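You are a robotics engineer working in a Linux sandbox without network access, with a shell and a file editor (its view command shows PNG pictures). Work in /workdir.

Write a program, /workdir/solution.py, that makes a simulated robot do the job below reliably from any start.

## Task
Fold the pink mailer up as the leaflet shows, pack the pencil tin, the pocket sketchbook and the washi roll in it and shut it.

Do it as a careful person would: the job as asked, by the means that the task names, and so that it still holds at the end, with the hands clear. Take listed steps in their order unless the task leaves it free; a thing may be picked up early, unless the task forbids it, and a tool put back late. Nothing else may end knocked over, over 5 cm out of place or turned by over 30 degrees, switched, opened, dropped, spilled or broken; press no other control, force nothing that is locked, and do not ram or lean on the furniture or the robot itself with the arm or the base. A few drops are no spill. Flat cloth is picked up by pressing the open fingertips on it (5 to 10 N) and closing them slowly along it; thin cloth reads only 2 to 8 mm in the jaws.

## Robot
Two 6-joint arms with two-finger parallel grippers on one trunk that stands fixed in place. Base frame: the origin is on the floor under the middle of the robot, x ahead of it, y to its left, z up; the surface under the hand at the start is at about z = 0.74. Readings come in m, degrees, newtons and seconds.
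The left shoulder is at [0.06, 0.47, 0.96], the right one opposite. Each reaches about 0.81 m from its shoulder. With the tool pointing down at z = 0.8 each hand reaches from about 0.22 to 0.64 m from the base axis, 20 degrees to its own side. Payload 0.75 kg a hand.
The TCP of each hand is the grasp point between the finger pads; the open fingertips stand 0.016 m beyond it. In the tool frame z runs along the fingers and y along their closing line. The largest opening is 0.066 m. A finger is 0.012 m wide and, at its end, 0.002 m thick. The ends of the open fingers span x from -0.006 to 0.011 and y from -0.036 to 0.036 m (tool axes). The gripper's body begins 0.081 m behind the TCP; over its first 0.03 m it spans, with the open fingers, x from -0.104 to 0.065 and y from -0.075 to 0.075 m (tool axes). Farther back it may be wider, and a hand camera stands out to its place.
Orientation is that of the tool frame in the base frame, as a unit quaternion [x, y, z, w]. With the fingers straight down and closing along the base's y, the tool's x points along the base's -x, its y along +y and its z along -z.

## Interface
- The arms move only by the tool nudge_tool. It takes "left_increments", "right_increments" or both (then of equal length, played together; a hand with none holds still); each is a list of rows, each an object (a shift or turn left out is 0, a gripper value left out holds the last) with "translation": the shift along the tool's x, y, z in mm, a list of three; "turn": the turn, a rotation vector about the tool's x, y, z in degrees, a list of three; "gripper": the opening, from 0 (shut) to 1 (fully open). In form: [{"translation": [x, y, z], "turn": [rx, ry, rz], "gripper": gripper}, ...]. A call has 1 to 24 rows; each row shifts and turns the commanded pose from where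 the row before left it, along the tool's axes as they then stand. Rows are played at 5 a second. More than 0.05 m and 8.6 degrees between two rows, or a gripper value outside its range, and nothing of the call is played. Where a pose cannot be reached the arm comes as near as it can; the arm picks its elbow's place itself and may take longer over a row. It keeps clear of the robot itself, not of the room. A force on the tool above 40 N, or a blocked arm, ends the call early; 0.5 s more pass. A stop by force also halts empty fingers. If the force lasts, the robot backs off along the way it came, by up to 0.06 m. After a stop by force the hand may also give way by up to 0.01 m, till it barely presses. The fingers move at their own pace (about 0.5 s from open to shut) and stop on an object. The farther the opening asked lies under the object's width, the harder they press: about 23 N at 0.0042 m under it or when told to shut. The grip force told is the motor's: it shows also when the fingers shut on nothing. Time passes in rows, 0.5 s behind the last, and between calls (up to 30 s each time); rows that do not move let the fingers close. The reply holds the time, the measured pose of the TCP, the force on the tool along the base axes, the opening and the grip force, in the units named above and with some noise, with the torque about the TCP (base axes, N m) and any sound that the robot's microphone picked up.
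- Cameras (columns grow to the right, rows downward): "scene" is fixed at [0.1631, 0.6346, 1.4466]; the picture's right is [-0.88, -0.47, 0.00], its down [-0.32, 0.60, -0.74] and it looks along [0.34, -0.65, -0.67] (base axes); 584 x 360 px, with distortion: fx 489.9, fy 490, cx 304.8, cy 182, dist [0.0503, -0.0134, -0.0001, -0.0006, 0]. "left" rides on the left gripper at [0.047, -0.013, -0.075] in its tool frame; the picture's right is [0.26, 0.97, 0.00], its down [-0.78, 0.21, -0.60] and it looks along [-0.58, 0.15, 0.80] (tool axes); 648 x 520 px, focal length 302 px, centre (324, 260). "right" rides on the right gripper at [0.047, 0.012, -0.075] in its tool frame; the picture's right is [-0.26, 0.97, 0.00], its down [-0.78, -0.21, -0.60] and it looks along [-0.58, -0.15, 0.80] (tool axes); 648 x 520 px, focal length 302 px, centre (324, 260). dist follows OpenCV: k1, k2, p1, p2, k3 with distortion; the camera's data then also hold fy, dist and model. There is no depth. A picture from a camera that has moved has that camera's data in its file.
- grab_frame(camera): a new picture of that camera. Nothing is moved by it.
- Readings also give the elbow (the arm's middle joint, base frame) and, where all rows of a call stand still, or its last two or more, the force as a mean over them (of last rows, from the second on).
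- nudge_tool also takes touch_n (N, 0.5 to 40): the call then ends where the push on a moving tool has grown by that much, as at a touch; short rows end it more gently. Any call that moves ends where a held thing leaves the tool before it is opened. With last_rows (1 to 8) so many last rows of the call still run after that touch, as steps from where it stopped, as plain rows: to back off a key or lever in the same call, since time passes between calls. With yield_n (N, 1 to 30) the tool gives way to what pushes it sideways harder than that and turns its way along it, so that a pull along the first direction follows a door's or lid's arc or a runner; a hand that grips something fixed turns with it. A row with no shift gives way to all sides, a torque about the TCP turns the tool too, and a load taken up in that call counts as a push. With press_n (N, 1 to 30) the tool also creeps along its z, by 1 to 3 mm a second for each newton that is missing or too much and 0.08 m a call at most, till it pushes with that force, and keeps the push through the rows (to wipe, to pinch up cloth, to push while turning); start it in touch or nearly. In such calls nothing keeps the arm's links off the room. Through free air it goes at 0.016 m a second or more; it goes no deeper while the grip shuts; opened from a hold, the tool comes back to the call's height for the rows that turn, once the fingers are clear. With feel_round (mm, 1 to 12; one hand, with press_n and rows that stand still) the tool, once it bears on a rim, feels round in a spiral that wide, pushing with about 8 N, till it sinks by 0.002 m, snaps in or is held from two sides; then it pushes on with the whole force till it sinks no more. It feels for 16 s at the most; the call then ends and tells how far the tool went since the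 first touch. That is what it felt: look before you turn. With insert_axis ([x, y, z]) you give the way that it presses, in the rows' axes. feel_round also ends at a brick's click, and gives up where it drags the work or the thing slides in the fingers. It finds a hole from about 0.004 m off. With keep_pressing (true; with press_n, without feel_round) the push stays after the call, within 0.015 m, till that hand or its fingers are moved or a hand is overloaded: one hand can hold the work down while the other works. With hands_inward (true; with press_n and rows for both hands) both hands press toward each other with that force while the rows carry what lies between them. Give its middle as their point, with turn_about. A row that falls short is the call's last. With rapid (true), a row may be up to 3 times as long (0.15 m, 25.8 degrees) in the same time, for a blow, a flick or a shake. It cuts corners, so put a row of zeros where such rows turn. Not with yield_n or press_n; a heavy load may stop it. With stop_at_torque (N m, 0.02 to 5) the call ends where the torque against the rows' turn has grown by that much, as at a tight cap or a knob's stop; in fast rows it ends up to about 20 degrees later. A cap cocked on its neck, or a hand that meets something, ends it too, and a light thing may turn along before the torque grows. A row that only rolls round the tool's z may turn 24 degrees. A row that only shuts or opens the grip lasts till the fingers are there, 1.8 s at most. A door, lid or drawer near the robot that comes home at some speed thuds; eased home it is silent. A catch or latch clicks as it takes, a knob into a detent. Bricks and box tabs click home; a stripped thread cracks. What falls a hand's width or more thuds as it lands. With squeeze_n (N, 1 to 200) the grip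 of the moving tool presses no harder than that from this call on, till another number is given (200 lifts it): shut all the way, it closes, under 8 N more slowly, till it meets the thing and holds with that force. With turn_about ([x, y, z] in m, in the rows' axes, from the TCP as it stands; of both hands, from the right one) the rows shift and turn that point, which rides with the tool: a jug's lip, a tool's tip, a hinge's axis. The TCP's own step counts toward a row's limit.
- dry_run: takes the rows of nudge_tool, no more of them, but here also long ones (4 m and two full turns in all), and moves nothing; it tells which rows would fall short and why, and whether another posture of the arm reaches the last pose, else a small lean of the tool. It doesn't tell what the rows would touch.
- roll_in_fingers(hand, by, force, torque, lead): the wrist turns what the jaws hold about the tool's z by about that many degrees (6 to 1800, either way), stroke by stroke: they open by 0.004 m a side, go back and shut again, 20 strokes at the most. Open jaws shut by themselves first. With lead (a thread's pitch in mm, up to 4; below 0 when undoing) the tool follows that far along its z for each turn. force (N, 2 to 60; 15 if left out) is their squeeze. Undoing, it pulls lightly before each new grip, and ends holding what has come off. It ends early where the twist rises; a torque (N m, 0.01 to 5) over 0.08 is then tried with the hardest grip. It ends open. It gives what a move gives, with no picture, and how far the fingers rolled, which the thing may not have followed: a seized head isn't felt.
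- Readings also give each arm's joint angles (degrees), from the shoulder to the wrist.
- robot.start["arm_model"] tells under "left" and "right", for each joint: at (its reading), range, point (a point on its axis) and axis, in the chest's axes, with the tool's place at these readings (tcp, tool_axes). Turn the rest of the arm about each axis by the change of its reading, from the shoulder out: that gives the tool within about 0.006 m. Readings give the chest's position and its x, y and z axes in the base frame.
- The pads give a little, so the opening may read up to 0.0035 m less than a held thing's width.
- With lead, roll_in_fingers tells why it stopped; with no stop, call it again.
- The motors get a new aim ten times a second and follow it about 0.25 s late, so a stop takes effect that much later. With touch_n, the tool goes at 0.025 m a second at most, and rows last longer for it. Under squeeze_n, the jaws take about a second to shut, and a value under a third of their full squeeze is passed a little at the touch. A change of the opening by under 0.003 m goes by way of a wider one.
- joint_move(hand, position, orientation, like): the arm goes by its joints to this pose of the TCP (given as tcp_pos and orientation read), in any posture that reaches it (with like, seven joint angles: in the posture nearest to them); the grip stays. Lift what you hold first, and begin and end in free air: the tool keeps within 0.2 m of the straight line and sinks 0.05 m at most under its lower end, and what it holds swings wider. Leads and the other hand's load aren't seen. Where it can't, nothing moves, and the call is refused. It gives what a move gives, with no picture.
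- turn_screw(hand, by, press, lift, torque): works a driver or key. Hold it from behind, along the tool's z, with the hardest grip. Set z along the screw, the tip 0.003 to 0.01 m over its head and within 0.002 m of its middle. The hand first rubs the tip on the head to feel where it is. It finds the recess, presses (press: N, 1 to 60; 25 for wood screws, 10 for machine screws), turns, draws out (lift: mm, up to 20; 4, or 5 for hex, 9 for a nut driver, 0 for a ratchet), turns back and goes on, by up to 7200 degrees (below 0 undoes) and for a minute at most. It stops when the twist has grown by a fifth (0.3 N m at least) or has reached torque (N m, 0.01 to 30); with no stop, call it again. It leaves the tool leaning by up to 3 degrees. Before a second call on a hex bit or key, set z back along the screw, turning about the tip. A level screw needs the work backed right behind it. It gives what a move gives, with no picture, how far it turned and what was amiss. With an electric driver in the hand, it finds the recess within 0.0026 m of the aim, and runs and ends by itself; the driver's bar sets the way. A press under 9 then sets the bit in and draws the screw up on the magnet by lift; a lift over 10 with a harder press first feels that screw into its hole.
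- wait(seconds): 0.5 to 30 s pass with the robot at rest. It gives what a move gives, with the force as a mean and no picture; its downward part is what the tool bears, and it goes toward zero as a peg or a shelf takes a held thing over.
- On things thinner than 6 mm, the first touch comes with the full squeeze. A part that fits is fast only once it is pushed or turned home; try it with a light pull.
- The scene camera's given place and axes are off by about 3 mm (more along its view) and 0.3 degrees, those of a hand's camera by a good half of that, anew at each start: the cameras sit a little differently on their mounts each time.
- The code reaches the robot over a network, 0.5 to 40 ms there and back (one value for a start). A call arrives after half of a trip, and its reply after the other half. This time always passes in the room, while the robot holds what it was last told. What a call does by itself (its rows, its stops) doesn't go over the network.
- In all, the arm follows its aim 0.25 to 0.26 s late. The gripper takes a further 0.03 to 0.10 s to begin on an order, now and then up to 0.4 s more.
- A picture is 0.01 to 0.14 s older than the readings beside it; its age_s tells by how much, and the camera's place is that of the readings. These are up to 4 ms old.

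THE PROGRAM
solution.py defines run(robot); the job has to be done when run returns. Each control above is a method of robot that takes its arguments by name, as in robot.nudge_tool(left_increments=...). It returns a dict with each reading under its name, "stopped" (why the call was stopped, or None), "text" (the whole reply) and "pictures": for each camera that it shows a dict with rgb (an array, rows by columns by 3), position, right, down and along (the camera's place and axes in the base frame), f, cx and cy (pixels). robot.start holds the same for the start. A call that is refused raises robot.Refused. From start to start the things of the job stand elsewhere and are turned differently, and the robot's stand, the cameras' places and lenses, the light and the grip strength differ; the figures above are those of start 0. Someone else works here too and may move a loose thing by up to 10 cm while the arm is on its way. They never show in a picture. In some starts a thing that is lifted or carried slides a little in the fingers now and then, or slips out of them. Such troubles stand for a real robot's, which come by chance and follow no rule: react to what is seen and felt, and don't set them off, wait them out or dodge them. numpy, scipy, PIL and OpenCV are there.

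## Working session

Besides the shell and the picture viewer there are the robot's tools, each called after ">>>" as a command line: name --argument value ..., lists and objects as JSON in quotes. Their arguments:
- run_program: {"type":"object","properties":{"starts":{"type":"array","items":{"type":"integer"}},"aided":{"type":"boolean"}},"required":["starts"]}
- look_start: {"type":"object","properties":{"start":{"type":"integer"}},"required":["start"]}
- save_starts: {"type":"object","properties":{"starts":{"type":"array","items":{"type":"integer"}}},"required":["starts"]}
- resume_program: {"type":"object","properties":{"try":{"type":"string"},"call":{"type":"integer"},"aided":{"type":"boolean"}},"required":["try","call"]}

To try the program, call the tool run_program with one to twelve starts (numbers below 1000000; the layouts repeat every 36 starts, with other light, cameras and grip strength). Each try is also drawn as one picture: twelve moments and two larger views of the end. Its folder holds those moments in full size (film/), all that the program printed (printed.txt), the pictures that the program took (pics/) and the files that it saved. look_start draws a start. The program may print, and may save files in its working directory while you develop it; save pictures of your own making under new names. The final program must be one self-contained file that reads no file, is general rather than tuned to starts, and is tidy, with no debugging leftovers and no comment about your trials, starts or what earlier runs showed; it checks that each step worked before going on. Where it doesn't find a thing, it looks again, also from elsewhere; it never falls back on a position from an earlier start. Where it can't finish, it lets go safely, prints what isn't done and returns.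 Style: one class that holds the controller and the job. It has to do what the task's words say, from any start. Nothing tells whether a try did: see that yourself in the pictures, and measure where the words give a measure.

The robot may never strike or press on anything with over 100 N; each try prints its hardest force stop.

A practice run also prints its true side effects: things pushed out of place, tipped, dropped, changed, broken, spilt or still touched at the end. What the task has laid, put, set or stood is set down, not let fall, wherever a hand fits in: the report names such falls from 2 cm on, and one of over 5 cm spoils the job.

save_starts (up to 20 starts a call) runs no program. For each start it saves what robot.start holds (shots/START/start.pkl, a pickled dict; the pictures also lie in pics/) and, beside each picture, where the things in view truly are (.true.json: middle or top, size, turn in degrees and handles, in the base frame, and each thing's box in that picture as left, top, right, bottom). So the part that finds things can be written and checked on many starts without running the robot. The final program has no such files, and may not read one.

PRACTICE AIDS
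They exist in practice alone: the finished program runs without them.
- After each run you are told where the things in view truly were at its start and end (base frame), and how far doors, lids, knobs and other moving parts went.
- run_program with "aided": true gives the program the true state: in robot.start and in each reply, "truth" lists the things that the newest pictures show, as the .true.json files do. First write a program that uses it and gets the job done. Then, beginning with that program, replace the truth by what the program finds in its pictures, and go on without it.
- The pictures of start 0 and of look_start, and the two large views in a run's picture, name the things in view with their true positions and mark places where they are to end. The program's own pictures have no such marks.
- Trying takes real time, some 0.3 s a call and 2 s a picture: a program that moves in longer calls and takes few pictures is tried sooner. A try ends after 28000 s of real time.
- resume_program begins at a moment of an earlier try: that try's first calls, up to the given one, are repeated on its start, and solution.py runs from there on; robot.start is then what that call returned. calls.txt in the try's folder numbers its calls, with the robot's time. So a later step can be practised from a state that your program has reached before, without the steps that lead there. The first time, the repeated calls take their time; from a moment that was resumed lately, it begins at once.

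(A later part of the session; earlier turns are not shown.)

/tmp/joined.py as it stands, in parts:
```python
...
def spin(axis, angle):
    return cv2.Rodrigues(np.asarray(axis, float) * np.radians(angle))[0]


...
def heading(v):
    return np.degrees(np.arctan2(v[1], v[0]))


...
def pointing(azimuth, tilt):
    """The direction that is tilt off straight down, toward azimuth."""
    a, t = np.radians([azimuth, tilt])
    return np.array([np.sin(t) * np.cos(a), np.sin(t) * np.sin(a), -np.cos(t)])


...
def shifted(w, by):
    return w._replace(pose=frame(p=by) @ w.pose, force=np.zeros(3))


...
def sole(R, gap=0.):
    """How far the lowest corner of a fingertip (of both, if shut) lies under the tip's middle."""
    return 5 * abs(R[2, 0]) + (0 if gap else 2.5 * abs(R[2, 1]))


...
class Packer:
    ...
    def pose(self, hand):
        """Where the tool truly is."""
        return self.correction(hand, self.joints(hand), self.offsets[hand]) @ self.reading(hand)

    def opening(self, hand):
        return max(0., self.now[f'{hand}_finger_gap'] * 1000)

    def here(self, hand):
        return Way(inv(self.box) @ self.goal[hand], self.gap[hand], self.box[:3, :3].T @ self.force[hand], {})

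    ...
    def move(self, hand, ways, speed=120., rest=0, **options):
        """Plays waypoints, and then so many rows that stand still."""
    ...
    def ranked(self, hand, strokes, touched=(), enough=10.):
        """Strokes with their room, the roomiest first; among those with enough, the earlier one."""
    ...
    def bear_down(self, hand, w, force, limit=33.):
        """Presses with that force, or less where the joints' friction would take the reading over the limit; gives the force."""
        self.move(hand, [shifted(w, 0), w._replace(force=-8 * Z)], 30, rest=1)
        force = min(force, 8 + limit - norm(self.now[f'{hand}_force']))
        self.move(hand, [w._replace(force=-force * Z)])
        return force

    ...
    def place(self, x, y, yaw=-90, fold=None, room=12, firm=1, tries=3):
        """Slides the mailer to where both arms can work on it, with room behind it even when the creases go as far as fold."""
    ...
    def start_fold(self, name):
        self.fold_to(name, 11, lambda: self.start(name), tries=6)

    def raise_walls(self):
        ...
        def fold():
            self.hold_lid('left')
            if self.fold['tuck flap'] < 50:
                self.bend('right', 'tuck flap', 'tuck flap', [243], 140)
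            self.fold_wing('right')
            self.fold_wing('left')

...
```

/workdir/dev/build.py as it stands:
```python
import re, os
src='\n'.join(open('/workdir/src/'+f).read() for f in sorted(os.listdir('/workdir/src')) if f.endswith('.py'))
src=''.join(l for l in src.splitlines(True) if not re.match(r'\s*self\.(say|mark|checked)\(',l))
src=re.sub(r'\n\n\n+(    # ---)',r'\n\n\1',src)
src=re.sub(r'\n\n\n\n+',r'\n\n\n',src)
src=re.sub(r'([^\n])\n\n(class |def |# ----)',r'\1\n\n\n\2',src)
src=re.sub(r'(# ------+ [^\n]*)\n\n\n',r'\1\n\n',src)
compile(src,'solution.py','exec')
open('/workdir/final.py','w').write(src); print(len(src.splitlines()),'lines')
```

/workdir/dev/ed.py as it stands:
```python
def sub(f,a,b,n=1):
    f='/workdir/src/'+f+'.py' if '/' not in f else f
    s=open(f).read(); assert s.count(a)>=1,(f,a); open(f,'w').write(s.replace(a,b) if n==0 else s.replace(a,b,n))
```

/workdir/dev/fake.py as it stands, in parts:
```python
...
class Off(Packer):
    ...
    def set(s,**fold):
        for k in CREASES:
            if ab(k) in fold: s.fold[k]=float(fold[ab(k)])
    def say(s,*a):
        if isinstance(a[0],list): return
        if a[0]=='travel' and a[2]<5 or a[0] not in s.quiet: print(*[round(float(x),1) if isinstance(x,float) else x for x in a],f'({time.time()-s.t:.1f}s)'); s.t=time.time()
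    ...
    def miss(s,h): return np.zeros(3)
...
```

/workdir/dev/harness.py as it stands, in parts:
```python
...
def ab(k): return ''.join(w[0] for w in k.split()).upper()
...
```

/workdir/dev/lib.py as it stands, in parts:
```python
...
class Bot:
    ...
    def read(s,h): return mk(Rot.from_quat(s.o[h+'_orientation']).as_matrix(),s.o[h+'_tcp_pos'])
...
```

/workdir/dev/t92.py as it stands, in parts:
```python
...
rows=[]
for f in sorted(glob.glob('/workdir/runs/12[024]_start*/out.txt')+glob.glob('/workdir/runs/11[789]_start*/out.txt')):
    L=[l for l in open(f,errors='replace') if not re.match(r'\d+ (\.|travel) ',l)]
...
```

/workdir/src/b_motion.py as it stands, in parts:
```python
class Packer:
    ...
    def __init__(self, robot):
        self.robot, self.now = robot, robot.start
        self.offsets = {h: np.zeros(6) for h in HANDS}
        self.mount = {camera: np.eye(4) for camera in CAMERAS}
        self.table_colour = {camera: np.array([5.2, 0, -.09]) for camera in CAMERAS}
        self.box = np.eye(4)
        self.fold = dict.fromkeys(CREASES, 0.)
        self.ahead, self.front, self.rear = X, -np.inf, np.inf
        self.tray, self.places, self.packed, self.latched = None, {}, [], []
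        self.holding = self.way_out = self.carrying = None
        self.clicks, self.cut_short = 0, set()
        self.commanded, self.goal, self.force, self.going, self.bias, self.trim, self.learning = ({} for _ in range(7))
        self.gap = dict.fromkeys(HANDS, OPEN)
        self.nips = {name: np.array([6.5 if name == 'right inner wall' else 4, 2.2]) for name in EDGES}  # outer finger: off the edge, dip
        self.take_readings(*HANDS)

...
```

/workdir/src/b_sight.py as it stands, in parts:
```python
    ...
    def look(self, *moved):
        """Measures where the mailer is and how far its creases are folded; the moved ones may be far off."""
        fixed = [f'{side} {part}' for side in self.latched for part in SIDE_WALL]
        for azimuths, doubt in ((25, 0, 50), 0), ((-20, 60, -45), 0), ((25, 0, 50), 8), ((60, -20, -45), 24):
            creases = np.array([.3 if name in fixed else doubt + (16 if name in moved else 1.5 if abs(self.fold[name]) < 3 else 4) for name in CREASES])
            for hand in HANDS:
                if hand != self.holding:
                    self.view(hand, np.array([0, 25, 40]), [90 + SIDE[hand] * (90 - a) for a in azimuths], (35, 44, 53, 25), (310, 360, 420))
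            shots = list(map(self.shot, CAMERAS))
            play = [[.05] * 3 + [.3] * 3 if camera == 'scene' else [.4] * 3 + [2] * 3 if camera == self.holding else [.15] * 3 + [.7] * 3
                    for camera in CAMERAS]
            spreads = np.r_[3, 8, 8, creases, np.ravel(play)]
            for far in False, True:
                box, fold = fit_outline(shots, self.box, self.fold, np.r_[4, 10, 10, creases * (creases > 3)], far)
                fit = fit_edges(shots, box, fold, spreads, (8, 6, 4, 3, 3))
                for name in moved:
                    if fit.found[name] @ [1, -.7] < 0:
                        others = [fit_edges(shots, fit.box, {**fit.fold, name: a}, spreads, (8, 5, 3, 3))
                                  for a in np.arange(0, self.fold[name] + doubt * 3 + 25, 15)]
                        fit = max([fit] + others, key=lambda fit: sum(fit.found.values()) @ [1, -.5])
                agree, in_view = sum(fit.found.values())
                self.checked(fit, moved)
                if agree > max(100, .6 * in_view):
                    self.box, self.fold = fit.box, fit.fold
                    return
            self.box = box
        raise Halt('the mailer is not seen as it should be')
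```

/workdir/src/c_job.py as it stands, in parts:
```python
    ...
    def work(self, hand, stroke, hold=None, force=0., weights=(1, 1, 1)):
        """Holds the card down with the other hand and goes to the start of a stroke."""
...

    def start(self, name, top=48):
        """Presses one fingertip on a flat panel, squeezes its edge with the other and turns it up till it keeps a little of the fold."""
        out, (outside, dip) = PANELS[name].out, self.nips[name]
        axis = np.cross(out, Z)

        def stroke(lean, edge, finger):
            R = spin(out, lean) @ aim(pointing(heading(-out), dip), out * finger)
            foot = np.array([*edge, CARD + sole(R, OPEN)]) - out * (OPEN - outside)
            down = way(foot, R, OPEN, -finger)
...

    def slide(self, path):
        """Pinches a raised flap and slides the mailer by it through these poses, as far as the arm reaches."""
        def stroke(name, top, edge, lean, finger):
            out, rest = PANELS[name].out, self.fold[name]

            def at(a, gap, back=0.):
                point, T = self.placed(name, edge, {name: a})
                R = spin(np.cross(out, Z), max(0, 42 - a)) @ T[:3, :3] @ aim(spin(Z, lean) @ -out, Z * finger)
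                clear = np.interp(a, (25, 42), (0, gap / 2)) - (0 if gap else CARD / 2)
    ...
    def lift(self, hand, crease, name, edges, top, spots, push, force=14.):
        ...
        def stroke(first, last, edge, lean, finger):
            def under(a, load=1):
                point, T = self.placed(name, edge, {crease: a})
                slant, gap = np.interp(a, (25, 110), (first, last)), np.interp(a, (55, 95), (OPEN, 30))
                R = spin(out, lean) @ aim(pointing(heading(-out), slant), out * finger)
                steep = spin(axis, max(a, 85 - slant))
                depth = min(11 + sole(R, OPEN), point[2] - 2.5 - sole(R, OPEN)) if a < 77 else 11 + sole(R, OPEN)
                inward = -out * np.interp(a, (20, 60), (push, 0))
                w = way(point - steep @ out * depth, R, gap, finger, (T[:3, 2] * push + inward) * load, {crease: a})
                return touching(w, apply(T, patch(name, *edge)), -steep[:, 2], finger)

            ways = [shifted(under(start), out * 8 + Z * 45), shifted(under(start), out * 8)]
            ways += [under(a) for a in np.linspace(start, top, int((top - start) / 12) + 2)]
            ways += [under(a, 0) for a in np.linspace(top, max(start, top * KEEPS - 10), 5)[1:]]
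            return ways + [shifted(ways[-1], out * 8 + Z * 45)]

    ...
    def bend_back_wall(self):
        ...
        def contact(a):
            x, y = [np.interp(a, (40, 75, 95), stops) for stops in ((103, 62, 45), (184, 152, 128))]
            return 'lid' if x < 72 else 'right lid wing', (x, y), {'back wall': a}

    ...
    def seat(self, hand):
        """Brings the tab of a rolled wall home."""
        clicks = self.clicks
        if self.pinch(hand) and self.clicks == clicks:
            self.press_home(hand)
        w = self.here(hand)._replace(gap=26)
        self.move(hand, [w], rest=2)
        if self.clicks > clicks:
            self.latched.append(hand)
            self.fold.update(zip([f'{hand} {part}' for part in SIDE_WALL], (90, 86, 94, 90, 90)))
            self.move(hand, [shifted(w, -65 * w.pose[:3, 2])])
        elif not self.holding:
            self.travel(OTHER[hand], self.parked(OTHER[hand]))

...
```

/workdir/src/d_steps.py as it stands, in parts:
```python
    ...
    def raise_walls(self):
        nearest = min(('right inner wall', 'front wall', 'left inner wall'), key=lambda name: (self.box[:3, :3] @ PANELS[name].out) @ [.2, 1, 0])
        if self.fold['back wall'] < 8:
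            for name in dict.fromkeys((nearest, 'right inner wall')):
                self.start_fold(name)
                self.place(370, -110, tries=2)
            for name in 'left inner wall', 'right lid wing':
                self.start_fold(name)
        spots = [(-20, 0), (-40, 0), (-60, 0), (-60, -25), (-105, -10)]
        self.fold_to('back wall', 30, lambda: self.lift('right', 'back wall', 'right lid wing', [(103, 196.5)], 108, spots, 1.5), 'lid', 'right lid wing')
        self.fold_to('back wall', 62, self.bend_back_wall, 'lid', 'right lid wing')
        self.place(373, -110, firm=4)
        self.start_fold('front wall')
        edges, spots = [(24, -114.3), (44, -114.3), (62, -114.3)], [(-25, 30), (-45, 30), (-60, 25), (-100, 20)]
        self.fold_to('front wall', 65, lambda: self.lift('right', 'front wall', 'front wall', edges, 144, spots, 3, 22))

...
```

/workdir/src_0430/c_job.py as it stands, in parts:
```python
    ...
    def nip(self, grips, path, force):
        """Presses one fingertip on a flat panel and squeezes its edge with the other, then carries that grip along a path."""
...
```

View /workdir/view/b.png

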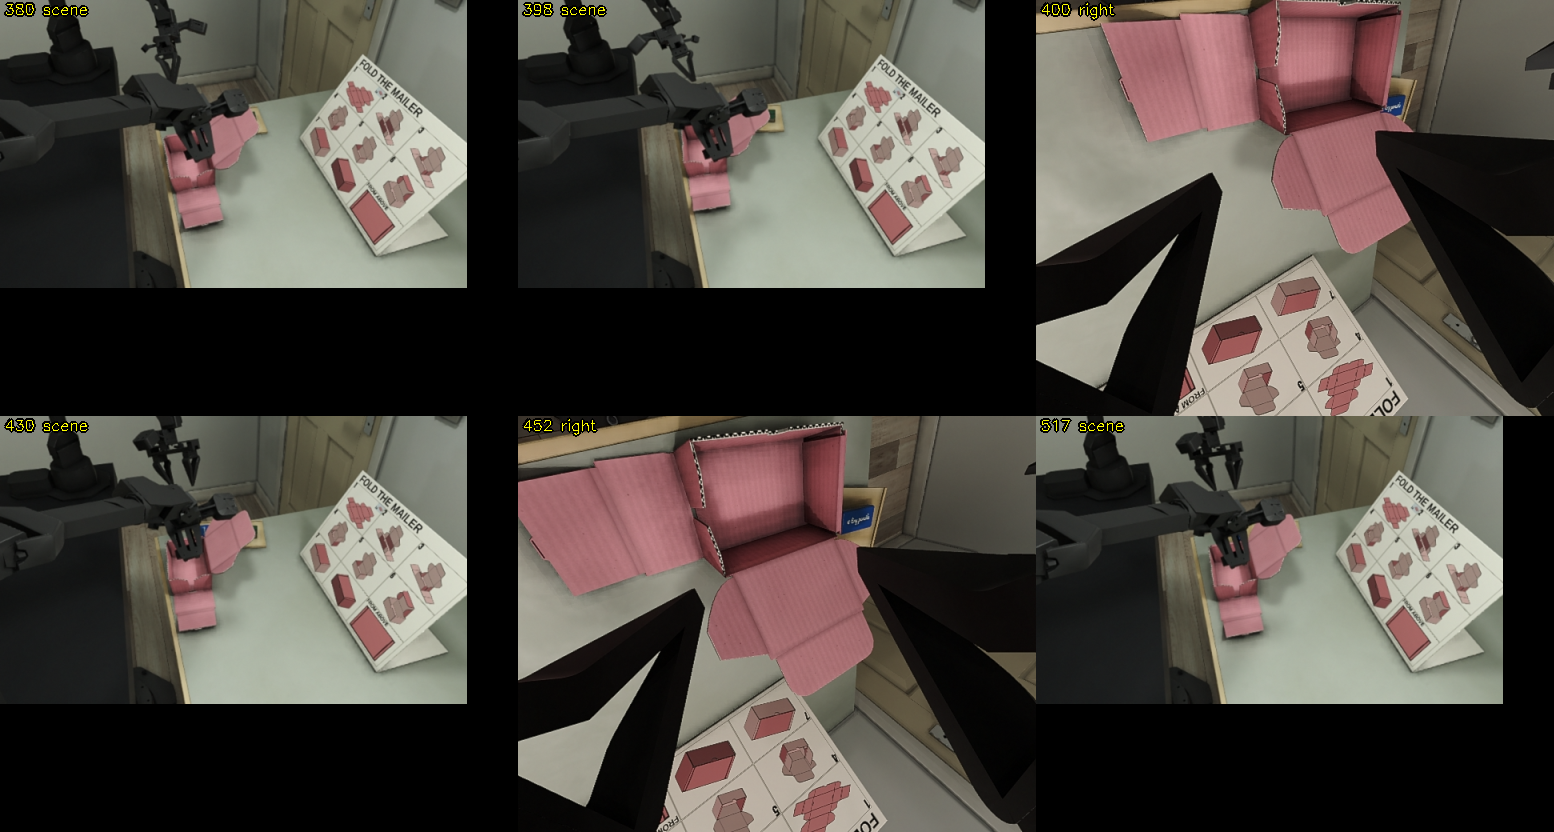

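View /workdir/view/a.png

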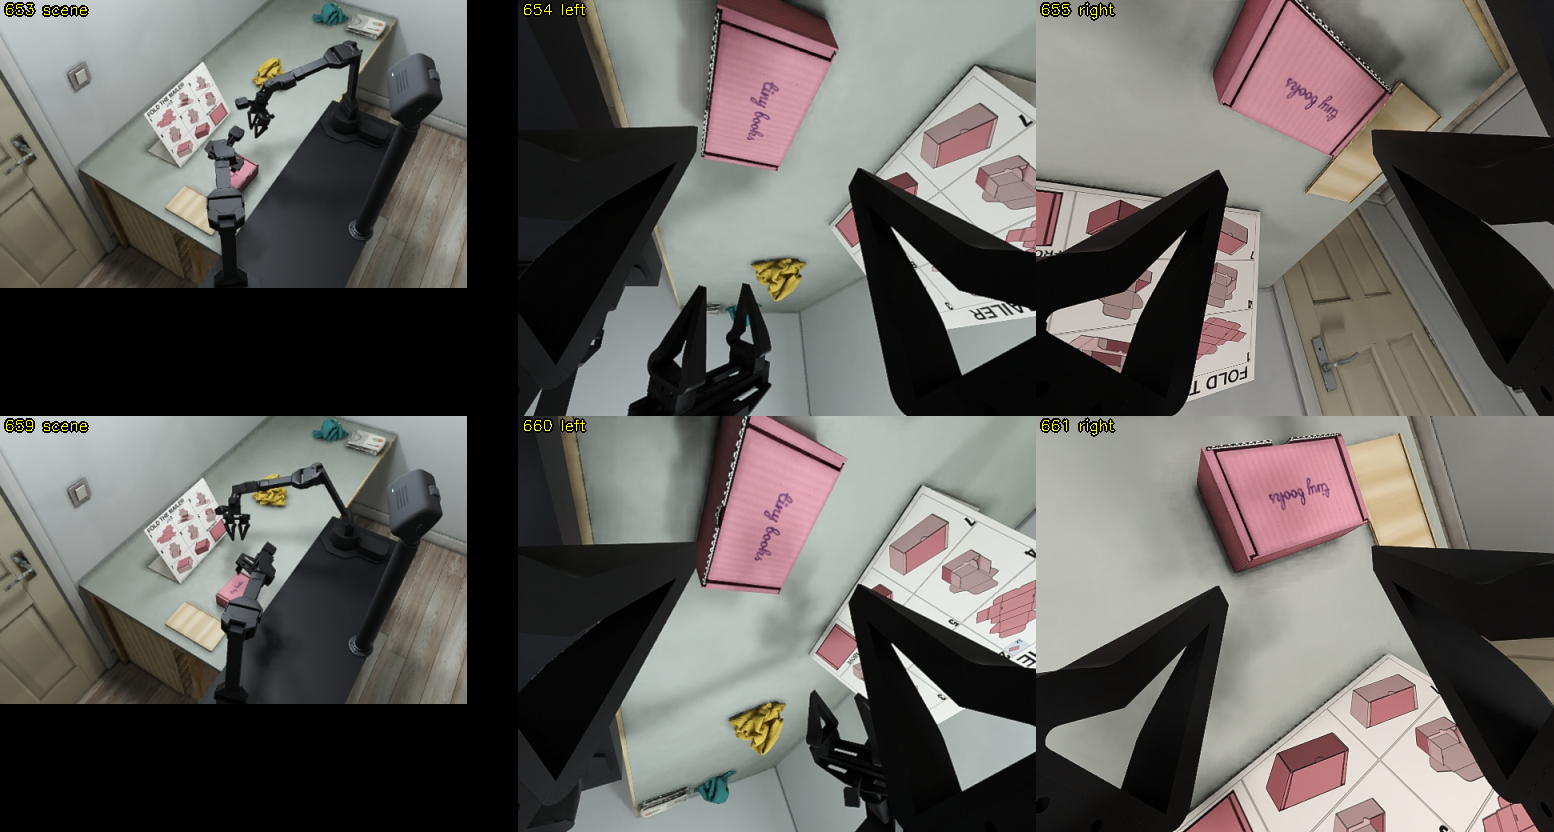

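```bash
cd /workdir/dev; cat > e1.py <<'E'
from ed import sub
s=open('../src/c_job.py').read()
a=s.index("    def start(self, name, top=48):"); b=s.index("    def slide(self, path):")
new='''    def nip(self, name):
        """The best way to start a panel's fold: its rating, hand, lean, top angle and stroke. A leaning hand slips more easily."""
        out = PANELS[name].out
        axis = np.cross(out, Z)

        def stroke(hand, top, lean, edge, finger):
            outside, dip = self.nips[name, hand]
            R = spin(out, lean) @ aim(pointing(heading(-out), dip), out * finger)
            foot = np.array([*edge, CARD + sole(R, OPEN)]) - out * (OPEN - outside)
            down = way(foot, R, OPEN, -finger)
            turned = [way(foot, spin(axis, a) @ R, OPEN - 4, -finger, fold={name: a})
                      for a in (0, .8, 2.3, 3.8, *top * np.array([.25, .5, .75, 1, .8, .55]))]
            return [shifted(down, Z * 45), shifted(down, Z * 6), down, *turned, shifted(turned[-1], Z * 60)]

        best = -np.inf, None, 0, 0, []
        for top, lean, hand in itertools.product((48, 44, 41), (0, 10, -10, 20, -20, 30, -30, 40, -40), HANDS[::-1]):
            flaw = abs(lean) / 6 + (48 - top) / 4 + 2.5 * self.slips.count((name, hand, lean))
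            if 6 - flaw > best[0]:
                strokes = [stroke(hand, top, lean, edge, finger) for edge in EDGES[name] for finger in (1, -1)]
                for room, ways in self.ranked(hand, strokes, [name])[:1]:
                    best = max(best, (min(room, 6) + min(room, 0) - flaw, hand, lean, top, ways), key=lambda option: option[0])
        return best

    def start(self, name):
        """Presses one fingertip on a flat panel, squeezes its edge with the other and turns it up till it keeps a little of the fold."""
        rating, hand, lean, top, ways = self.nip(name)
        if not ways:
            raise Halt(f'the {name} is out of reach')
        self.say('nip', hand, rating, ways[0].pose[:3, 2] * 100, top)
        self.work(hand, ways, weights=(1, 1, 0))
        press = self.bear_down(hand, ways[2], 18, 30)
        shut, *turned = [w._replace(gap=40, force=-press * Z) for w in ways[3:-1]]
        self.move(hand, [shut], rest=5, squeeze_n=12)
        self.say('closed', press, self.opening(hand), self.miss(hand), *self.nips[name, hand])
        caught, on_table = self.opening(hand) > 54, self.miss(hand) @ PANELS[name].out > .5
        if caught:
            self.move(hand, turned, 50)
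            self.fold[name] = top * KEEPS - 8
        if self.opening(hand) < 45:
            self.nips[name, hand] += 2 * (not caught and self.nips[name, hand][0] < 8), -.6 if on_table else .7
            self.slips.append((name, hand, lean))
        self.say('carried', press, self.opening(hand), self.miss(hand))
        w = self.here(hand)._replace(gap=OPEN)
        self.move(hand, [w, shifted(w, 0)], rest=2, squeeze_n=200)
        self.move(hand, [shifted(w, 60 * Z)])

'''
open('../src/c_job.py','w').write(s[:a]+new+s[b:])
sub('b_motion',"""        self.nips = {name: np.array([6.5 if name == 'right inner wall' else 4, 2.2]) for name in EDGES}  # outer finger: off the edge, dip
""","""        self.nips = {(name, hand): np.array([6.5 if name == 'right inner wall' else 4, 2.2])  # the outer finger: off the edge, dip
                     for name in EDGES for hand in HANDS}
""")
sub('b_motion',"self.tray, self.places, self.packed, self.latched = None, {}, [], []","self.tray, self.places, self.packed, self.latched, self.slips = None, {}, [], [], []")
sub('c_job',"""        w = self.here(hand)._replace(gap=26)
        self.move(hand, [w], rest=2)""","""        w = self.here(hand)._replace(gap=26)
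        self.move(hand, [w], rest=2, squeeze_n=200)""")
sub('c_job',"ways = [shifted(under(start), out * 8 + Z * 45), shifted(under(start), out * 8)]","ways = [shifted(under(start), out * 10 + Z * 45), shifted(under(start), out * 10)]")
sub('b_sight',"if agree > max(100, .6 * in_view):","if agree > max(100, (.5 if self.fold['lid'] > 75 else .6) * in_view):")
sub('d_steps',"""        nearest = min(('right inner wall', 'front wall', 'left inner wall'), key=lambda name: (self.box[:3, :3] @ PANELS[name].out) @ [.2, 1, 0])
        if self.fold['back wall'] < 8:
            for name in dict.fromkeys((nearest, 'right inner wall')):
                self.start_fold(name)
                self.place(370, -110, tries=2)
            for name in 'left inner wall', 'right lid wing':
                self.start_fold(name)
""","""        flaps = sorted(('right inner wall', 'front wall', 'left inner wall'), key=lambda name: (self.box[:3, :3] @ PANELS[name].out) @ [.2, 1, 0])
        if self.fold['back wall'] < 8:
            first = next((name for name in flaps if self.fold[name] > 11 or self.nip(name)[0] > 4), flaps[0])
            for name in dict.fromkeys((first, 'right inner wall')):
                self.start_fold(name)
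                self.place(370, -110, tries=2)
            for name in 'left inner wall', 'right lid wing', 'front wall':
                if name != 'front wall' or self.nip(name)[0] > 4:
                    self.start_fold(name)
""")
E
python e1.py; cat > t95.py <<'E'
from fake import *
import glob
for f in sorted(glob.glob('/workdir/runs/12[024]_start*/out.txt')):
    n=next(l.split()[0] for l in open(f,errors='replace') if 'STAGE raise' in l)
    st=pickle.load(open(f.replace('out.txt',f'state{n}.pkl'),'rb'))
    s=Off(st['box'])
    for k in 'ahead','front','rear','tray','places': setattr(s,k,st[k])
    s.quiet=s.quiet+('slide','place'); log=[]
    def start(name):
        r=s.nip(name); log.append(f'{ab(name)}:{r[1] and r[1][0]}{r[2]}/{r[3]}({r[0]:.0f})'); s.fold[name]=16.
    def fold_to(name,least,action,*a,**k):
        if s.fold[name]>least: return
        if least==11: return action()
        if name=='back wall': s.set(BW=71,L=4,RLW=24)
    def look(*a): log.append('@%.0f,%.0f,%.0f'%(*s.box[:2,3],heading(s.box[:,0])))
    s.start=start; s.fold_to=fold_to; s.look=look; s.say=lambda *a: log.append(str(a[1])[:12]) if a[0]=='TROUBLE' else None
    t=time.time(); s.raise_walls(); print(f.split('/')[3][9:],'%.0f'%heading(st['box'][:,0]),*log,'%.0fs'%(time.time()-t),flush=True)
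E
timeout 400 python t95.py
```

```text
Traceback (most recent call last):
  File "/workdir/dev/t95.py", line 17, in <module>
    t=time.time(); s.raise_walls(); print(f.split('/')[3][9:],'%.0f'%heading(st['box'][:,0]),*log,'%.0fs'%(time.time()-t),flush=True)
                   ~~~~~~~~~~~~~^^
  File "/tmp/joined.py", line 1801, in raise_walls
    self.place(370, -110, tries=2)
    ~~~~~~~~~~^^^^^^^^^^^^^^^^^^^^
  File "/tmp/joined.py", line 1787, in place
    self.attempt(None, lambda: np.less(apart(self.box, to), (12, 4)).all(), slide, tries=tries)
    ~~~~~~~~~~~~^^^^^^^^^^^^^^^^^^^^^^^^^^^^^^^^^^^^^^^^^^^^^^^^^^^^^^^^^^^^^^^^^^^^^^^^^^^^^^^
  File "/tmp/joined.py", line 1752, in attempt
    self.mark(what)
    ^^^^^^^^^
AttributeError: 'Off' object has no attribute 'mark'
```

```bash
cd /workdir/dev; sed -i 's/s.start=start;/s.mark=lambda *a:0; s.start=start;/' t95.py; nproc; timeout 500 python t95.py
```

```text
2
0 23 FW:r0/48(6) @401,-95,-33 @385,-100,-52 RIW:r0/48(6) @370,-110,-90 LIW:l-20/41(-0) RLW:r30/48(1) 6s
1 -0 FW:r0/48(6) @335,-190,-45 no flap to s @335,-190,-45 RIW:r0/48(6) @295,-137,-75 @275,-110,-90 LIW:l0/41(3) RLW:r0/44(5) @373,-110,-90 13s
13 -8 FW:r0/48(6) @363,-119,-49 no flap to s @363,-119,-49 RIW:r0/48(6) @340,-110,-90 LIW:l-20/41(1) RLW:r20/44(2) @373,-110,-90 7s
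14 -95 RIW:r0/48(6) @250,-110,-90 LIW:r0/48(3) RLW:r0/48(6) @373,-110,-90 FW:r0/41(-1) 4s
15 -13 FW:r0/48(6) @352,-216,-39 @347,-199,-47 RIW:r0/48(6) @320,-110,-90 LIW:l-20/41(1) RLW:r20/48(3) @373,-150,-90 8s
19 -118 RIW:r-10/48(4) no flap to s @331,-222,-118 no flap to s @331,-222,-118 LIW:r10/48(4) RLW:r0/48(6) FW:r0/48(5) @373,-180,-90 7s
20 -74 RIW:r0/48(6) @370,-110,-90 LIW:l-20/41(-0) RLW:r30/48(1) FW:r0/48(6) 2s
22 -93 RIW:r0/48(6) @300,-185,-90 LIW:r0/48(6) RLW:r0/48(6) @373,-180,-90 FW:r20/41(1) 3s
3 -70 RIW:r0/48(6) @305,-125,-90 LIW:r0/48(4) RLW:r10/48(4) @373,-120,-90 FW:r0/41(-1) 3s
4 -109 RIW:r0/48(6) @350,-170,-90 LIW:r0/48(4) RLW:r10/48(4) @373,-170,-90 FW:r20/41(1) 3s
5 -27 FW:r0/41(4) @365,-79,-37 @346,-84,-46 RIW:r0/48(6) @315,-110,-90 LIW:l-10/41(1) RLW:r10/44(3) @373,-110,-90 8s
7 -108 RIW:r0/48(6) @365,-110,-90 LIW:l-30/44(-0) RLW:r30/48(1) FW:r0/48(6) 2s
10 -70 RIW:r0/48(6) @345,-125,-90 LIW:l-30/41(-1) RLW:r20/48(3) @373,-110,-90 FW:r0/41(-1) 5s
11 -105 RIW:r0/48(6) @360,-220,-90 LIW:r0/48(6) RLW:r0/44(5) FW:r0/48(6) @373,-220,-90 3s
12 -102 RIW:r0/48(6) @280,-110,-90 LIW:l-10/41(3) RLW:r10/48(4) @373,-110,-90 FW:r0/41(-1) 4s
16 -69 RIW:r0/48(6) @315,-110,-90 LIW:l-10/41(1) RLW:r10/44(3) @373,-110,-90 FW:r0/41(-1) 4s
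17 -23 FW:r0/48(6) @359,-212,-45 no flap to s @359,-212,-45 RIW:r0/48(6) @330,-155,-90 LIW:r0/48(6) RLW:r10/48(4) @373,-150,-90 8s
18 -115 RIW:r0/48(6) @340,-110,-90 LIW:l-20/41(1) RLW:r20/44(2) @373,-110,-90 FW:r0/41(-1) 6s
2 -103 RIW:r0/48(6) @370,-130,-90 LIW:r-10/48(-2) RLW:r20/44(2) FW:r0/48(6) 3s
28 -45 FW:l0/48(6) no flap to s @379,9,-45 no flap to s @379,9,-45 RIW:r0/48(6) @405,-75,-90 LIW:l-20/44(2) RLW:r40/41(-4) @378,-45,-90 10s
33 -94 RIW:r0/48(6) @345,-120,-90 LIW:l-30/41(-1) RLW:r20/48(2) @373,-160,-90 FW:r20/41(1) 5s
6 -88 RIW:r0/48(6) @365,-125,-90 LIW:l-40/44(-2) RLW:r20/44(2) FW:r0/48(6) 2s
8 -77 RIW:r0/48(6) @280,-170,-90 LIW:r0/48(6) RLW:r0/48(6) @373,-185,-90 FW:r20/41(1) 2s
9 -60 RIW:r0/48(6) @300,-120,-90 LIW:r0/48(3) RLW:r10/48(4) @373,-120,-90 FW:r0/41(-1) 4s
21 -90 RIW:r0/48(6) @360,-175,-90 LIW:r0/48(6) RLW:r10/48(4) FW:r0/48(6) @373,-175,-90 3s
23 -105 RIW:r0/48(6) @340,-110,-90 LIW:l-20/41(1) RLW:r20/44(2) @373,-110,-90 FW:r0/41(-1) 4s
24 -97 RIW:r0/48(6) @365,-120,-90 LIW:l-30/41(-2) RLW:r20/44(1) FW:r0/48(6) 2s
25 -84 RIW:r0/48(6) @335,-110,-90 LIW:l-20/41(1) RLW:r20/48(2) @373,-110,-90 FW:r0/41(-1) 4s
26 1 FW:r0/48(6) @394,-198,-45 @385,-190,-52 RIW:r0/48(6) @370,-150,-90 LIW:r-10/48(0) RLW:r20/48(3) 6s
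27 -79 RIW:r0/48(6) @370,-130,-90 LIW:l-40/41(-2) RLW:r20/44(2) FW:r0/48(6) 2s
29 -102 RIW:r0/48(6) @370,-110,-90 LIW:l-20/41(-0) RLW:r30/48(1) FW:r0/48(6) 2s
30 -120 RIW:r0/48(6) @370,-110,-90 LIW:l-20/41(-0) RLW:r30/48(1) FW:r0/48(6) 2s
31 -116 LIW:l-10/48(4) @280,-110,-90 RIW:r0/48(6) RLW:r10/48(4) @373,-110,-90 FW:r0/41(-1) 5s
32 -95 RIW:r0/48(6) @320,-175,-90 LIW:r0/48(6) RLW:r0/48(6) @373,-180,-90 FW:r20/41(1) 4s
34 -117 LIW:r10/48(4) @280,-180,-90 RIW:r0/48(6) RLW:r0/48(6) @373,-170,-90 FW:r20/41(1) 4s
35 -113 RIW:r-10/48(4) no flap to s @307,-91,-113 no flap to s @307,-91,-113 LIW:l-10/48(4) RLW:r0/44(5) @373,-110,-90 FW:r0/41(-1) 7s
```

```bash
cd /workdir/dev; python - <<'E'
from ed import sub
sub('c_job',"""        best = -np.inf, None, 0, 0, []
        for top, lean, hand in itertools.product((48, 44, 41), (0""","""        best, tops = (-np.inf, None, 0, 0, []), (48, 44, 41) if name == 'front wall' else (48,)
        for top, lean, hand in itertools.product(tops, (0""")
E
timeout 500 python t95.py | awk '{o=$1; for(i=3;i<=NF;i++) if($i~/:/) o=o" "$i; print o}' > /tmp/t95.txt & 
cd /workdir; for n in 21 23 24 25 26 27 30 32 35; do echo "== $n"; grep -a "braced trim\|seated free\|click\|seated [0-9-]\|MARK locking\|on lid\| shut " runs/124_start$n/out.txt | cut -c1-110 | awk '{printf "%s | ", ($2=="NOTE"?"CLICK":($2=="MARK"?$5:($3=="trim"? "trim "$4" "$5" "$(NF-1)" "$NF:($3=="free"?"free "$(NF-1)" "$NF:($2=="seated"?"p"$3:$2" "$0)))))}'| cut -c1-700; echo; done; wait; cat /tmp/t95.txt
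```

```text
== 21
left | free BW=86 FW=83 | CLICK | p0 | right | free BW=84 FW=84 | CLICK | p0 | the | on 551 on lid [ 3.8  0.2 -2.3] LLW=100 FW=84 TF=88 L=92 RLW=89 | shut 553 shut 32.9 [ 6.5 -1.  -2.2] LLW=100 FW=89 TF=88 L=92 RLW=89 | 

== 23
left | free BW=88 FW=84 | CLICK | p0 | right | free BW=87 FW=83 | p0 | CLICK | the | on 577 on lid [ 2.6  2.8 -1. ] LLW=100 TF=88 FW=83 L=92 RLW=103 | shut 579 shut 41.4 [ 4.8  2.7 -2.2] LLW=100 L=92 RLW=103 TF=88 FW=89 | 

== 24
left | trim -5.3 -2.7 FW=89 BW=90 | trim -2.6 -2.7 FW=89 BW=90 | free FW=81 BW=90 | CLICK | p0 | right | free BW=88 FW=83 | CLICK | p0 | the | on 837 on lid [ 1.7  2.6 -2.1] TF=88 LLW=100 FW=82 L=92 RLW=89 | shut 839 shut 37.9 [ 2.9  0.7 -2.7] LLW=100 L=92 FW=89 TF=88 RLW=89 | 

== 25
left | trim 1.6 -2.6 BW=87 FW=88 | free FW=88 BW=84 | CLICK | p0 | right | free FW=85 BW=84 | CLICK | p0 | the | on 613 on lid [ 2.6  2.9 -2.2] LLW=100 TF=88 FW=84 RLW=103 L=92 | shut 615 shut 37.7 [ 5.7  2.1 -3. ] LLW=100 RLW=103 L=92 FW=89 TF=88 | 

== 26
left | free BW=87 FW=83 | CLICK | p0 | right | right | free BW=85 FW=84 | CLICK | p0 | the | on 749 on lid [ 2.9  3.3 -3. ] LLW=100 TF=88 FW=84 L=92 RLW=103 | shut 751 shut 34.8 [ 4.7  1.  -3.1] LLW=100 FW=89 L=92 TF=88 RLW=103 | 

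== 27
left | trim 5.7 -2.9 BW=85 FW=88 | free FW=89 BW=83 | p0 | CLICK | p2 | right | free FW=86 BW=82 | CLICK | p0 | the | on 581 on lid [ 3.6  2.5 -2.9] LLW=100 TF=88 FW=84 L=92 RLW=89 | shut 583 shut 37.6 [ 6.3  0.8 -3.5] LLW=100 L=92 FW=89 TF=88 RLW=89 | 

== 30
left | free FW=81 BW=85 | p0 | p2 | CLICK | right | free FW=84 BW=84 | CLICK | p0 | the | on 566 on lid [ 2.   2.5 -2.7] LLW=100 TF=88 FW=84 L=92 RLW=103 | shut 568 shut 35.8 [ 4.7  1.3 -3.3] LLW=100 RLW=103 L=92 FW=89 TF=88 | 

== 32
left | trim 3.7 3.8 BW=87 FW=86 | free FW=84 BW=87 | p0 | p2 | CLICK | right | free FW=83 BW=83 | CLICK | p0 | the | on 634 on lid [ 1.6  0.1 -2.9] TF=84 FW=83 LLW=100 L=95 RLW=103 | shut 636 shut 33.6 [ 3.6 -1.5 -3. ] LLW=100 FW=89 TF=88 L=92 RLW=103 | 

== 35
left | free FW=86 BW=84 | p0 | CLICK | right | free FW=85 BW=83 | p0 | p2 | p-1 | CLICK | p3.5 | the | on 644 on lid [ 2.2  2.1 -3.1] LLW=100 TF=88 FW=83 RLW=103 L=92 | shut 646 shut 37.0 [ 5.8  1.1 -3.5] LLW=100 RLW=103 L=92 FW=89 TF=88 | 

0 FW:r0/48(6) RIW:r0/48(6) LIW:l-30/48(-4) RLW:r30/48(1)
1 FW:r0/48(6) RIW:r0/48(6) LIW:r0/48(3) RLW:r10/48(4)
13 FW:r0/48(6) RIW:r0/48(6) LIW:l-30/48(-3) RLW:r20/48(1)
14 RIW:r0/48(6) LIW:r0/48(3) RLW:r0/48(6) FW:r0/41(-1)
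15 FW:r0/48(6) RIW:r0/48(6) LIW:l-30/48(-3) RLW:r20/48(3)
19 RIW:r-10/48(4) LIW:r10/48(4) RLW:r0/48(6) FW:r0/48(5)
20 RIW:r0/48(6) LIW:l-40/48(-2) RLW:r30/48(1) FW:r0/48(6)
22 RIW:r0/48(6) LIW:r0/48(6) RLW:r0/48(6) FW:r20/41(1)
3 RIW:r0/48(6) LIW:r0/48(4) RLW:r10/48(4) FW:r0/41(-1)
4 RIW:r0/48(6) LIW:r0/48(4) RLW:r10/48(4) FW:r20/41(1)
5 FW:r0/41(4) RIW:r0/48(6) LIW:l-20/48(-2) RLW:r20/48(3)
7 RIW:r0/48(6) LIW:l-40/48(-2) RLW:r30/48(1) FW:r0/48(6)
10 RIW:r0/48(6) LIW:l-40/48(-4) RLW:r20/48(3) FW:r0/41(-1)
11 RIW:r0/48(6) LIW:r0/48(6) RLW:r10/48(4) FW:r0/48(6)
12 RIW:r0/48(6) LIW:r0/48(1) RLW:r10/48(4) FW:r0/41(-1)
16 RIW:r0/48(6) LIW:l-30/48(-1) RLW:r20/48(3) FW:r0/41(-1)
17 FW:r0/48(6) RIW:r0/48(6) LIW:r0/48(6) RLW:r10/48(4)
18 RIW:r0/48(6) LIW:l-30/48(-1) RLW:r20/48(1) FW:r0/41(-1)
2 RIW:r0/48(6) LIW:r-10/48(-2) RLW:r30/48(1) FW:r0/48(6)
28 FW:l0/48(6) RIW:r0/48(6) LIW:l-30/48(-1) RLW:r40/48(-7)
33 RIW:r0/48(6) LIW:l-30/48(-4) RLW:r20/48(2) FW:r20/41(1)
6 RIW:r0/48(6) LIW:l-40/48(-4) RLW:r30/48(1) FW:r0/48(6)
8 RIW:r0/48(6) LIW:r0/48(6) RLW:r0/48(6) FW:r20/41(1)
9 RIW:r0/48(6) LIW:r0/48(3) RLW:r10/48(4) FW:r0/41(-1)
21 RIW:r0/48(6) LIW:r0/48(6) RLW:r10/48(4) FW:r0/48(6)
23 RIW:r0/48(6) LIW:l-30/48(-1) RLW:r20/48(1) FW:r0/41(-1)
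24 RIW:r0/48(6) LIW:l-40/48(-4) RLW:r30/48(1) FW:r0/48(6)
25 RIW:r0/48(6) LIW:l-30/48(-1) RLW:r20/48(2) FW:r0/41(-1)
26 FW:r0/48(6) RIW:r0/48(6) LIW:r-10/48(0) RLW:r20/48(3)
27 RIW:r0/48(6) LIW:r-10/48(-2) RLW:r30/48(1) FW:r0/48(6)
29 RIW:r0/48(6) LIW:l-40/48(-2) RLW:r30/48(1) FW:r0/48(6)
30 RIW:r0/48(6) LIW:l-40/48(-2) RLW:r30/48(1) FW:r0/48(6)
31 LIW:l-10/48(4) RIW:r0/48(6) RLW:r10/48(4) FW:r0/41(-1)
32 RIW:r0/48(6) LIW:r0/48(6) RLW:r0/48(6) FW:r20/41(1)
34 LIW:r10/48(4) RIW:r0/48(6) RLW:r0/48(6) FW:r20/41(1)
35 RIW:r-10/48(4) LIW:l-10/48(4) RLW:r10/48(4) FW:r0/41(-1)
```

```bash
cd /workdir/dev; python build.py; cd ..; python - <<'E'
import ast,re,collections
s=open('final.py').read(); t=ast.parse(s)
words=collections.Counter(re.findall(r'[A-Za-z_]\w*',s))
defs=[n.name for n in ast.walk(t) if isinstance(n,(ast.FunctionDef,ast.ClassDef))]
tops=[x.id for n in t.body if isinstance(n,ast.Assign) for x in ast.walk(n) if isinstance(x,ast.Name) and isinstance(x.ctx,ast.Store)]
print('unused', [d for d in defs+tops if words[d]<2])
for f in ast.walk(t):
    if isinstance(f,ast.FunctionDef):
        st={x.id for x in ast.walk(f) if isinstance(x,ast.Name) and isinstance(x.ctx,ast.Store)}|{a.arg for a in f.args.args}
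        ld={x.id for x in ast.walk(f) if isinstance(x,ast.Name) and isinstance(x.ctx,ast.Load)}
        u=st-ld-{'_','self'}
        if u: print(f.name,u)
print([n.name for n in t.body if isinstance(n,ast.ClassDef)], max(map(len,s.splitlines())))
E
grep -n "say\|mark(\|checked\|truth\|open(\|print\|pickle" final.py; sed -n 1,20p final.py; cat src/b_sight.py | sed -n 1,145p
```

```text
1914 lines
unused ['wrap', '__init__']
find_thing {'count'}
calibrate {'good', 'chi'}
start {'rating'}
push {'room'}
pack {'room'}
['Packer'] 154
1909:            print(f'Stopped at {trouble}. Not done: ' + '; '.join(name for name, _ in steps))
"""Folds the roll-end mailer, packs it and shuts it. Lengths are in mm, angles in degrees, forces in N.

Box frame: origin under the middle of the base, x to the right side wall, y to the lid, z up.
"""
import contextlib
import functools
import itertools
import re
from collections import namedtuple

import cv2
import numpy as np
from scipy.optimize import least_squares
from scipy.spatial import ConvexHull
from scipy.spatial.transform import Rotation

inv, norm = np.linalg.inv, np.linalg.norm
X, Y, Z = np.eye(3)
Halt = RuntimeError


    # ------------------------------------------------------------ seeing

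    def raw_shot(self, camera):
        picture = self.robot.grab_frame(camera=camera)['pictures'][camera]
        return develop(camera, picture, self.joints(camera) if camera in HANDS else None, self.table_colour[camera])

    def calibrated(self, shot):
        arm = self.correction(shot.camera, shot.joints, self.offsets[shot.camera]) if shot.camera in HANDS else np.eye(4)
        return shot._replace(pose=arm @ shot.pose @ self.mount[shot.camera])

    def shot(self, camera):
        return self.calibrated(self.raw_shot(camera))

    def viewpoints(self, hand, targets, azimuths, tilts, distances):
        """Free poses, in the order given, in which the hand's camera sees a target beyond the fingers, and their joint angles."""
        eye = self.eye[hand]
        ray = aim(eye[:3, :3] @ [0, -.42, 1], Y)
        poses = []
        for target, tilt, distance, azimuth, roll in itertools.product(targets, tilts, distances, azimuths, range(0, 360, 45)):
            R = aim(pointing(azimuth, tilt), spin(Z, roll) @ Y) @ ray.T
            poses.append(frame(R, target - pointing(azimuth, tilt) * distance - R @ eye[:3, 3]))
        poses = np.array(poses)
        poses = poses[self.reach(hand, poses, OPEN) > 7]
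        return poses, inverse(hand, self.box @ poses)

    def view(self, hand, target, azimuths, tilts, distances):
        """Takes the hand's camera to where it sees a point of the box frame."""
        poses, q = self.viewpoints(hand, [target], azimuths, tilts, distances)
        cloud = thinned(self.obstacles(), 14)
        if self.holding:
            cloud = np.r_[cloud, self.arm_points(self.holding, self.here(self.holding))]
        effort = np.abs(q - self.joints(hand)).max(1) + np.abs(q[:, 5]) / 3 + np.arange(len(q))
        for pose in poses[effort.argsort()]:
            if hand_distance(pose, OPEN, cloud) > 22:
                w = Way(pose, OPEN, np.zeros(3), {})
                self.make_way(hand, [w])
                return self.travel(hand, w)
        self.travel(hand, self.parked(hand))

    def find_mailer(self):
        for aside in None, 0, -120:
            if aside is not None:
                for hand in HANDS:
                    self.travel(hand, shifted(self.parked(hand), Y * aside * -SIDE[hand]))
            shots = list(map(self.raw_shot, CAMERAS))
            self.eye = {shot.camera: inv(self.reading(shot.camera)) @ shot.pose for shot in shots[1:]}
            share, box = find_blank(shots)
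            if share > .7:
                self.box = box
                self.rear = apply(box, EDGE_POINT)[:, 0].max()
                return
        raise Halt('the flat mailer was not found')

    def measure(self, camera):
        """A picture of the flat blank, and the camera's true pose from it if the blank's edges fit."""
        shot, still = self.raw_shot(camera), np.full(len(CREASES), 1e-3)
        seen, _ = fit_outline([shot], self.box, self.fold, np.r_[5, 25, 25, still * 0])
        fit = fit_edges([shot._replace(pose=self.box @ inv(seen) @ shot.pose)], self.box, self.fold,
                        np.r_[still[:3], still, [4] * 3, [25] * 3], (24, 16, 10, 6, 4, 3, 3)[3 * (camera == 'scene'):])
        agree, in_view = sum(fit.found.values())
        self.say('measure', camera, agree, in_view)
        if agree < max(70, .7 * in_view):
            return []
        around = sample(shot.colour, project(fit.shots[0], apply(self.box, EDGE_POINT + EDGE_OUT * 30))[None])[0]
        around = around[norm(around * [.2, 1, 1], axis=1) < .16]
        table = np.median(around, 0) * .7 if len(around) > 20 else np.zeros(3)
        self.table_colour[camera] += table
        spread = inv(fit.information[-6:, -6:]) + np.diag([.03] * 3 + [.2] * 3) ** 2
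        return [(shot._replace(colour=shot.colour - table), fit.shots[0].pose, np.linalg.cholesky(inv(spread)).T)]

    def calibrate(self):
        """Looks at the flat blank from several postures and finds the errors of the joints' readings and of the cameras' places."""
        views = []
        for hand in HANDS:
            self.travel(OTHER[hand], self.parked(OTHER[hand]))
            targets = [np.array([x, y, 0]) for x, y in ((0, 40), (-70, 0), (70, 0), (0, 130))]
            poses, q = self.viewpoints(hand, targets, range(0, 360, 40), (15, 32), (250, 300))
            scaled, good = q / [25, 25, 30, 50, 25, 120], 0
            novelty = 2 - norm(scaled - np.median(scaled, 0), axis=1)
            for number in range(8):
                best = novelty.argmax()
                novelty = np.minimum(novelty if number else np.inf, norm(scaled - scaled[best], axis=1))
                self.travel(hand, Way(poses[best], OPEN, np.zeros(3), {}))
                views += self.measure(hand)
                if sum(shot.camera == hand for shot, *_ in views) == 4:
                    break
            else:
                raise Halt(f'the {hand} camera does not see the mailer')
            self.travel(hand, self.parked(hand))
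        views += self.measure('scene')
        start = self.box
        spreads = np.r_[[1.2, .3, .3, 2, 2, 2] * 2, .3, .3, .3, 3, 3, 5, [.17, .17, .17, 1.5, 1.5, 2] * 2, 5, 30, 30]

        def misfit(x):
            values = x * spreads
            self.offsets = dict(zip(HANDS, values[:12].reshape(2, 6)))
            self.mount = {camera: nudged(np.eye(4), step) for camera, step in zip(CAMERAS, values[12:30].reshape(3, 6))}
            self.box = nudged(start, np.r_[0, 0, values[30:], 0])
            poses = [start @ inv(self.box) @ self.calibrated(shot).pose for shot, *_ in views]
            return np.concatenate([x] + [weight @ np.r_[rotvec(seen[:3, :3] @ T[:3, :3].T), seen[:3, 3] - T[:3, 3]]
                                         for T, (_, seen, weight) in zip(poses, views)])

        before = dict(self.offsets)
        chi = misfit(least_squares(misfit, np.zeros(len(spreads)), loss='soft_l1', f_scale=3, ftol=1e-4).x)
        self.say('calibrated', (chi ** 2).sum(), len(chi), *self.offsets.values())
        for hand in HANDS:
            self.goal[hand] = forward(hand, inverse(hand, self.goal[hand]) + self.offsets[hand] - before[hand])
        return [self.calibrated(shot) for shot, *_ in views]

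    def survey(self, shots):
        """Finds the table's edge, the things and their tray; the leaflet stands somewhere behind the blank."""
        self.ahead, self.front = find_table_edge(shots, self.box[:3, 3])
        self.rear = (apply(self.box, EDGE_POINT) @ self.ahead).max() + 10
        for name in THINGS:
            shots.append(self.find(name, shots))
        self.tray = find_tray(shots[-3:], np.array([place.pose[:2, 3] for place in self.places.values()]))

    def floor(self, point):
        """The height of what a thing at this point lies on."""
        if beyond(Place(self.box, (150, 100)), point) < 0:
            return TABLE + CARD
        return TABLE + TRAY_FLOOR * (not self.tray or beyond(self.tray, point) < 8)

    def find(self, name, shots=(), hand='left'):
        """Finds a thing from straight above; it is sought where other pictures show its colour, then all over the table."""
        hints = sorted((find_thing(shot, name, self.floor) for shot in [*shots, self.shot('scene')]), key=lambda pair: pair[0])
        places = [self.places.get(name), hints[0][0] < 25 and hints[0][1], self.tray or next(iter(self.places.values()), None)]
        points, tried = [place.pose[:3, 3] for place in places if place], []
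        points += [np.array([x, y, TABLE]) for y in (250, 60, -130, 420) for x in (450, 280, 620)]
        while points:
            point = points.pop(0)
            before = sum(norm((point - other)[:2]) < 45 for other in tried)
            if before < 3:
                tried.append(point)
                self.view(hand, apply(inv(self.box), point), np.arange(0, 360, 90) + 45 + 30 * before, (6, 18, 30), (230, 280, 190))
                shot = self.shot(hand)
                misfit, place = find_thing(shot, name, self.floor)
                self.say('find', name, misfit, place and place.pose[:3, 3], place and place.size)
                if misfit < 10 + 3 * before and norm(place.pose[:2, 3] - point[:2]) < 45:
                    self.places[name] = place
                    return shot
                if misfit < 40:
                    points.insert(0, place.pose[:3, 3])
        raise Halt(f'the {name} was not found')
```

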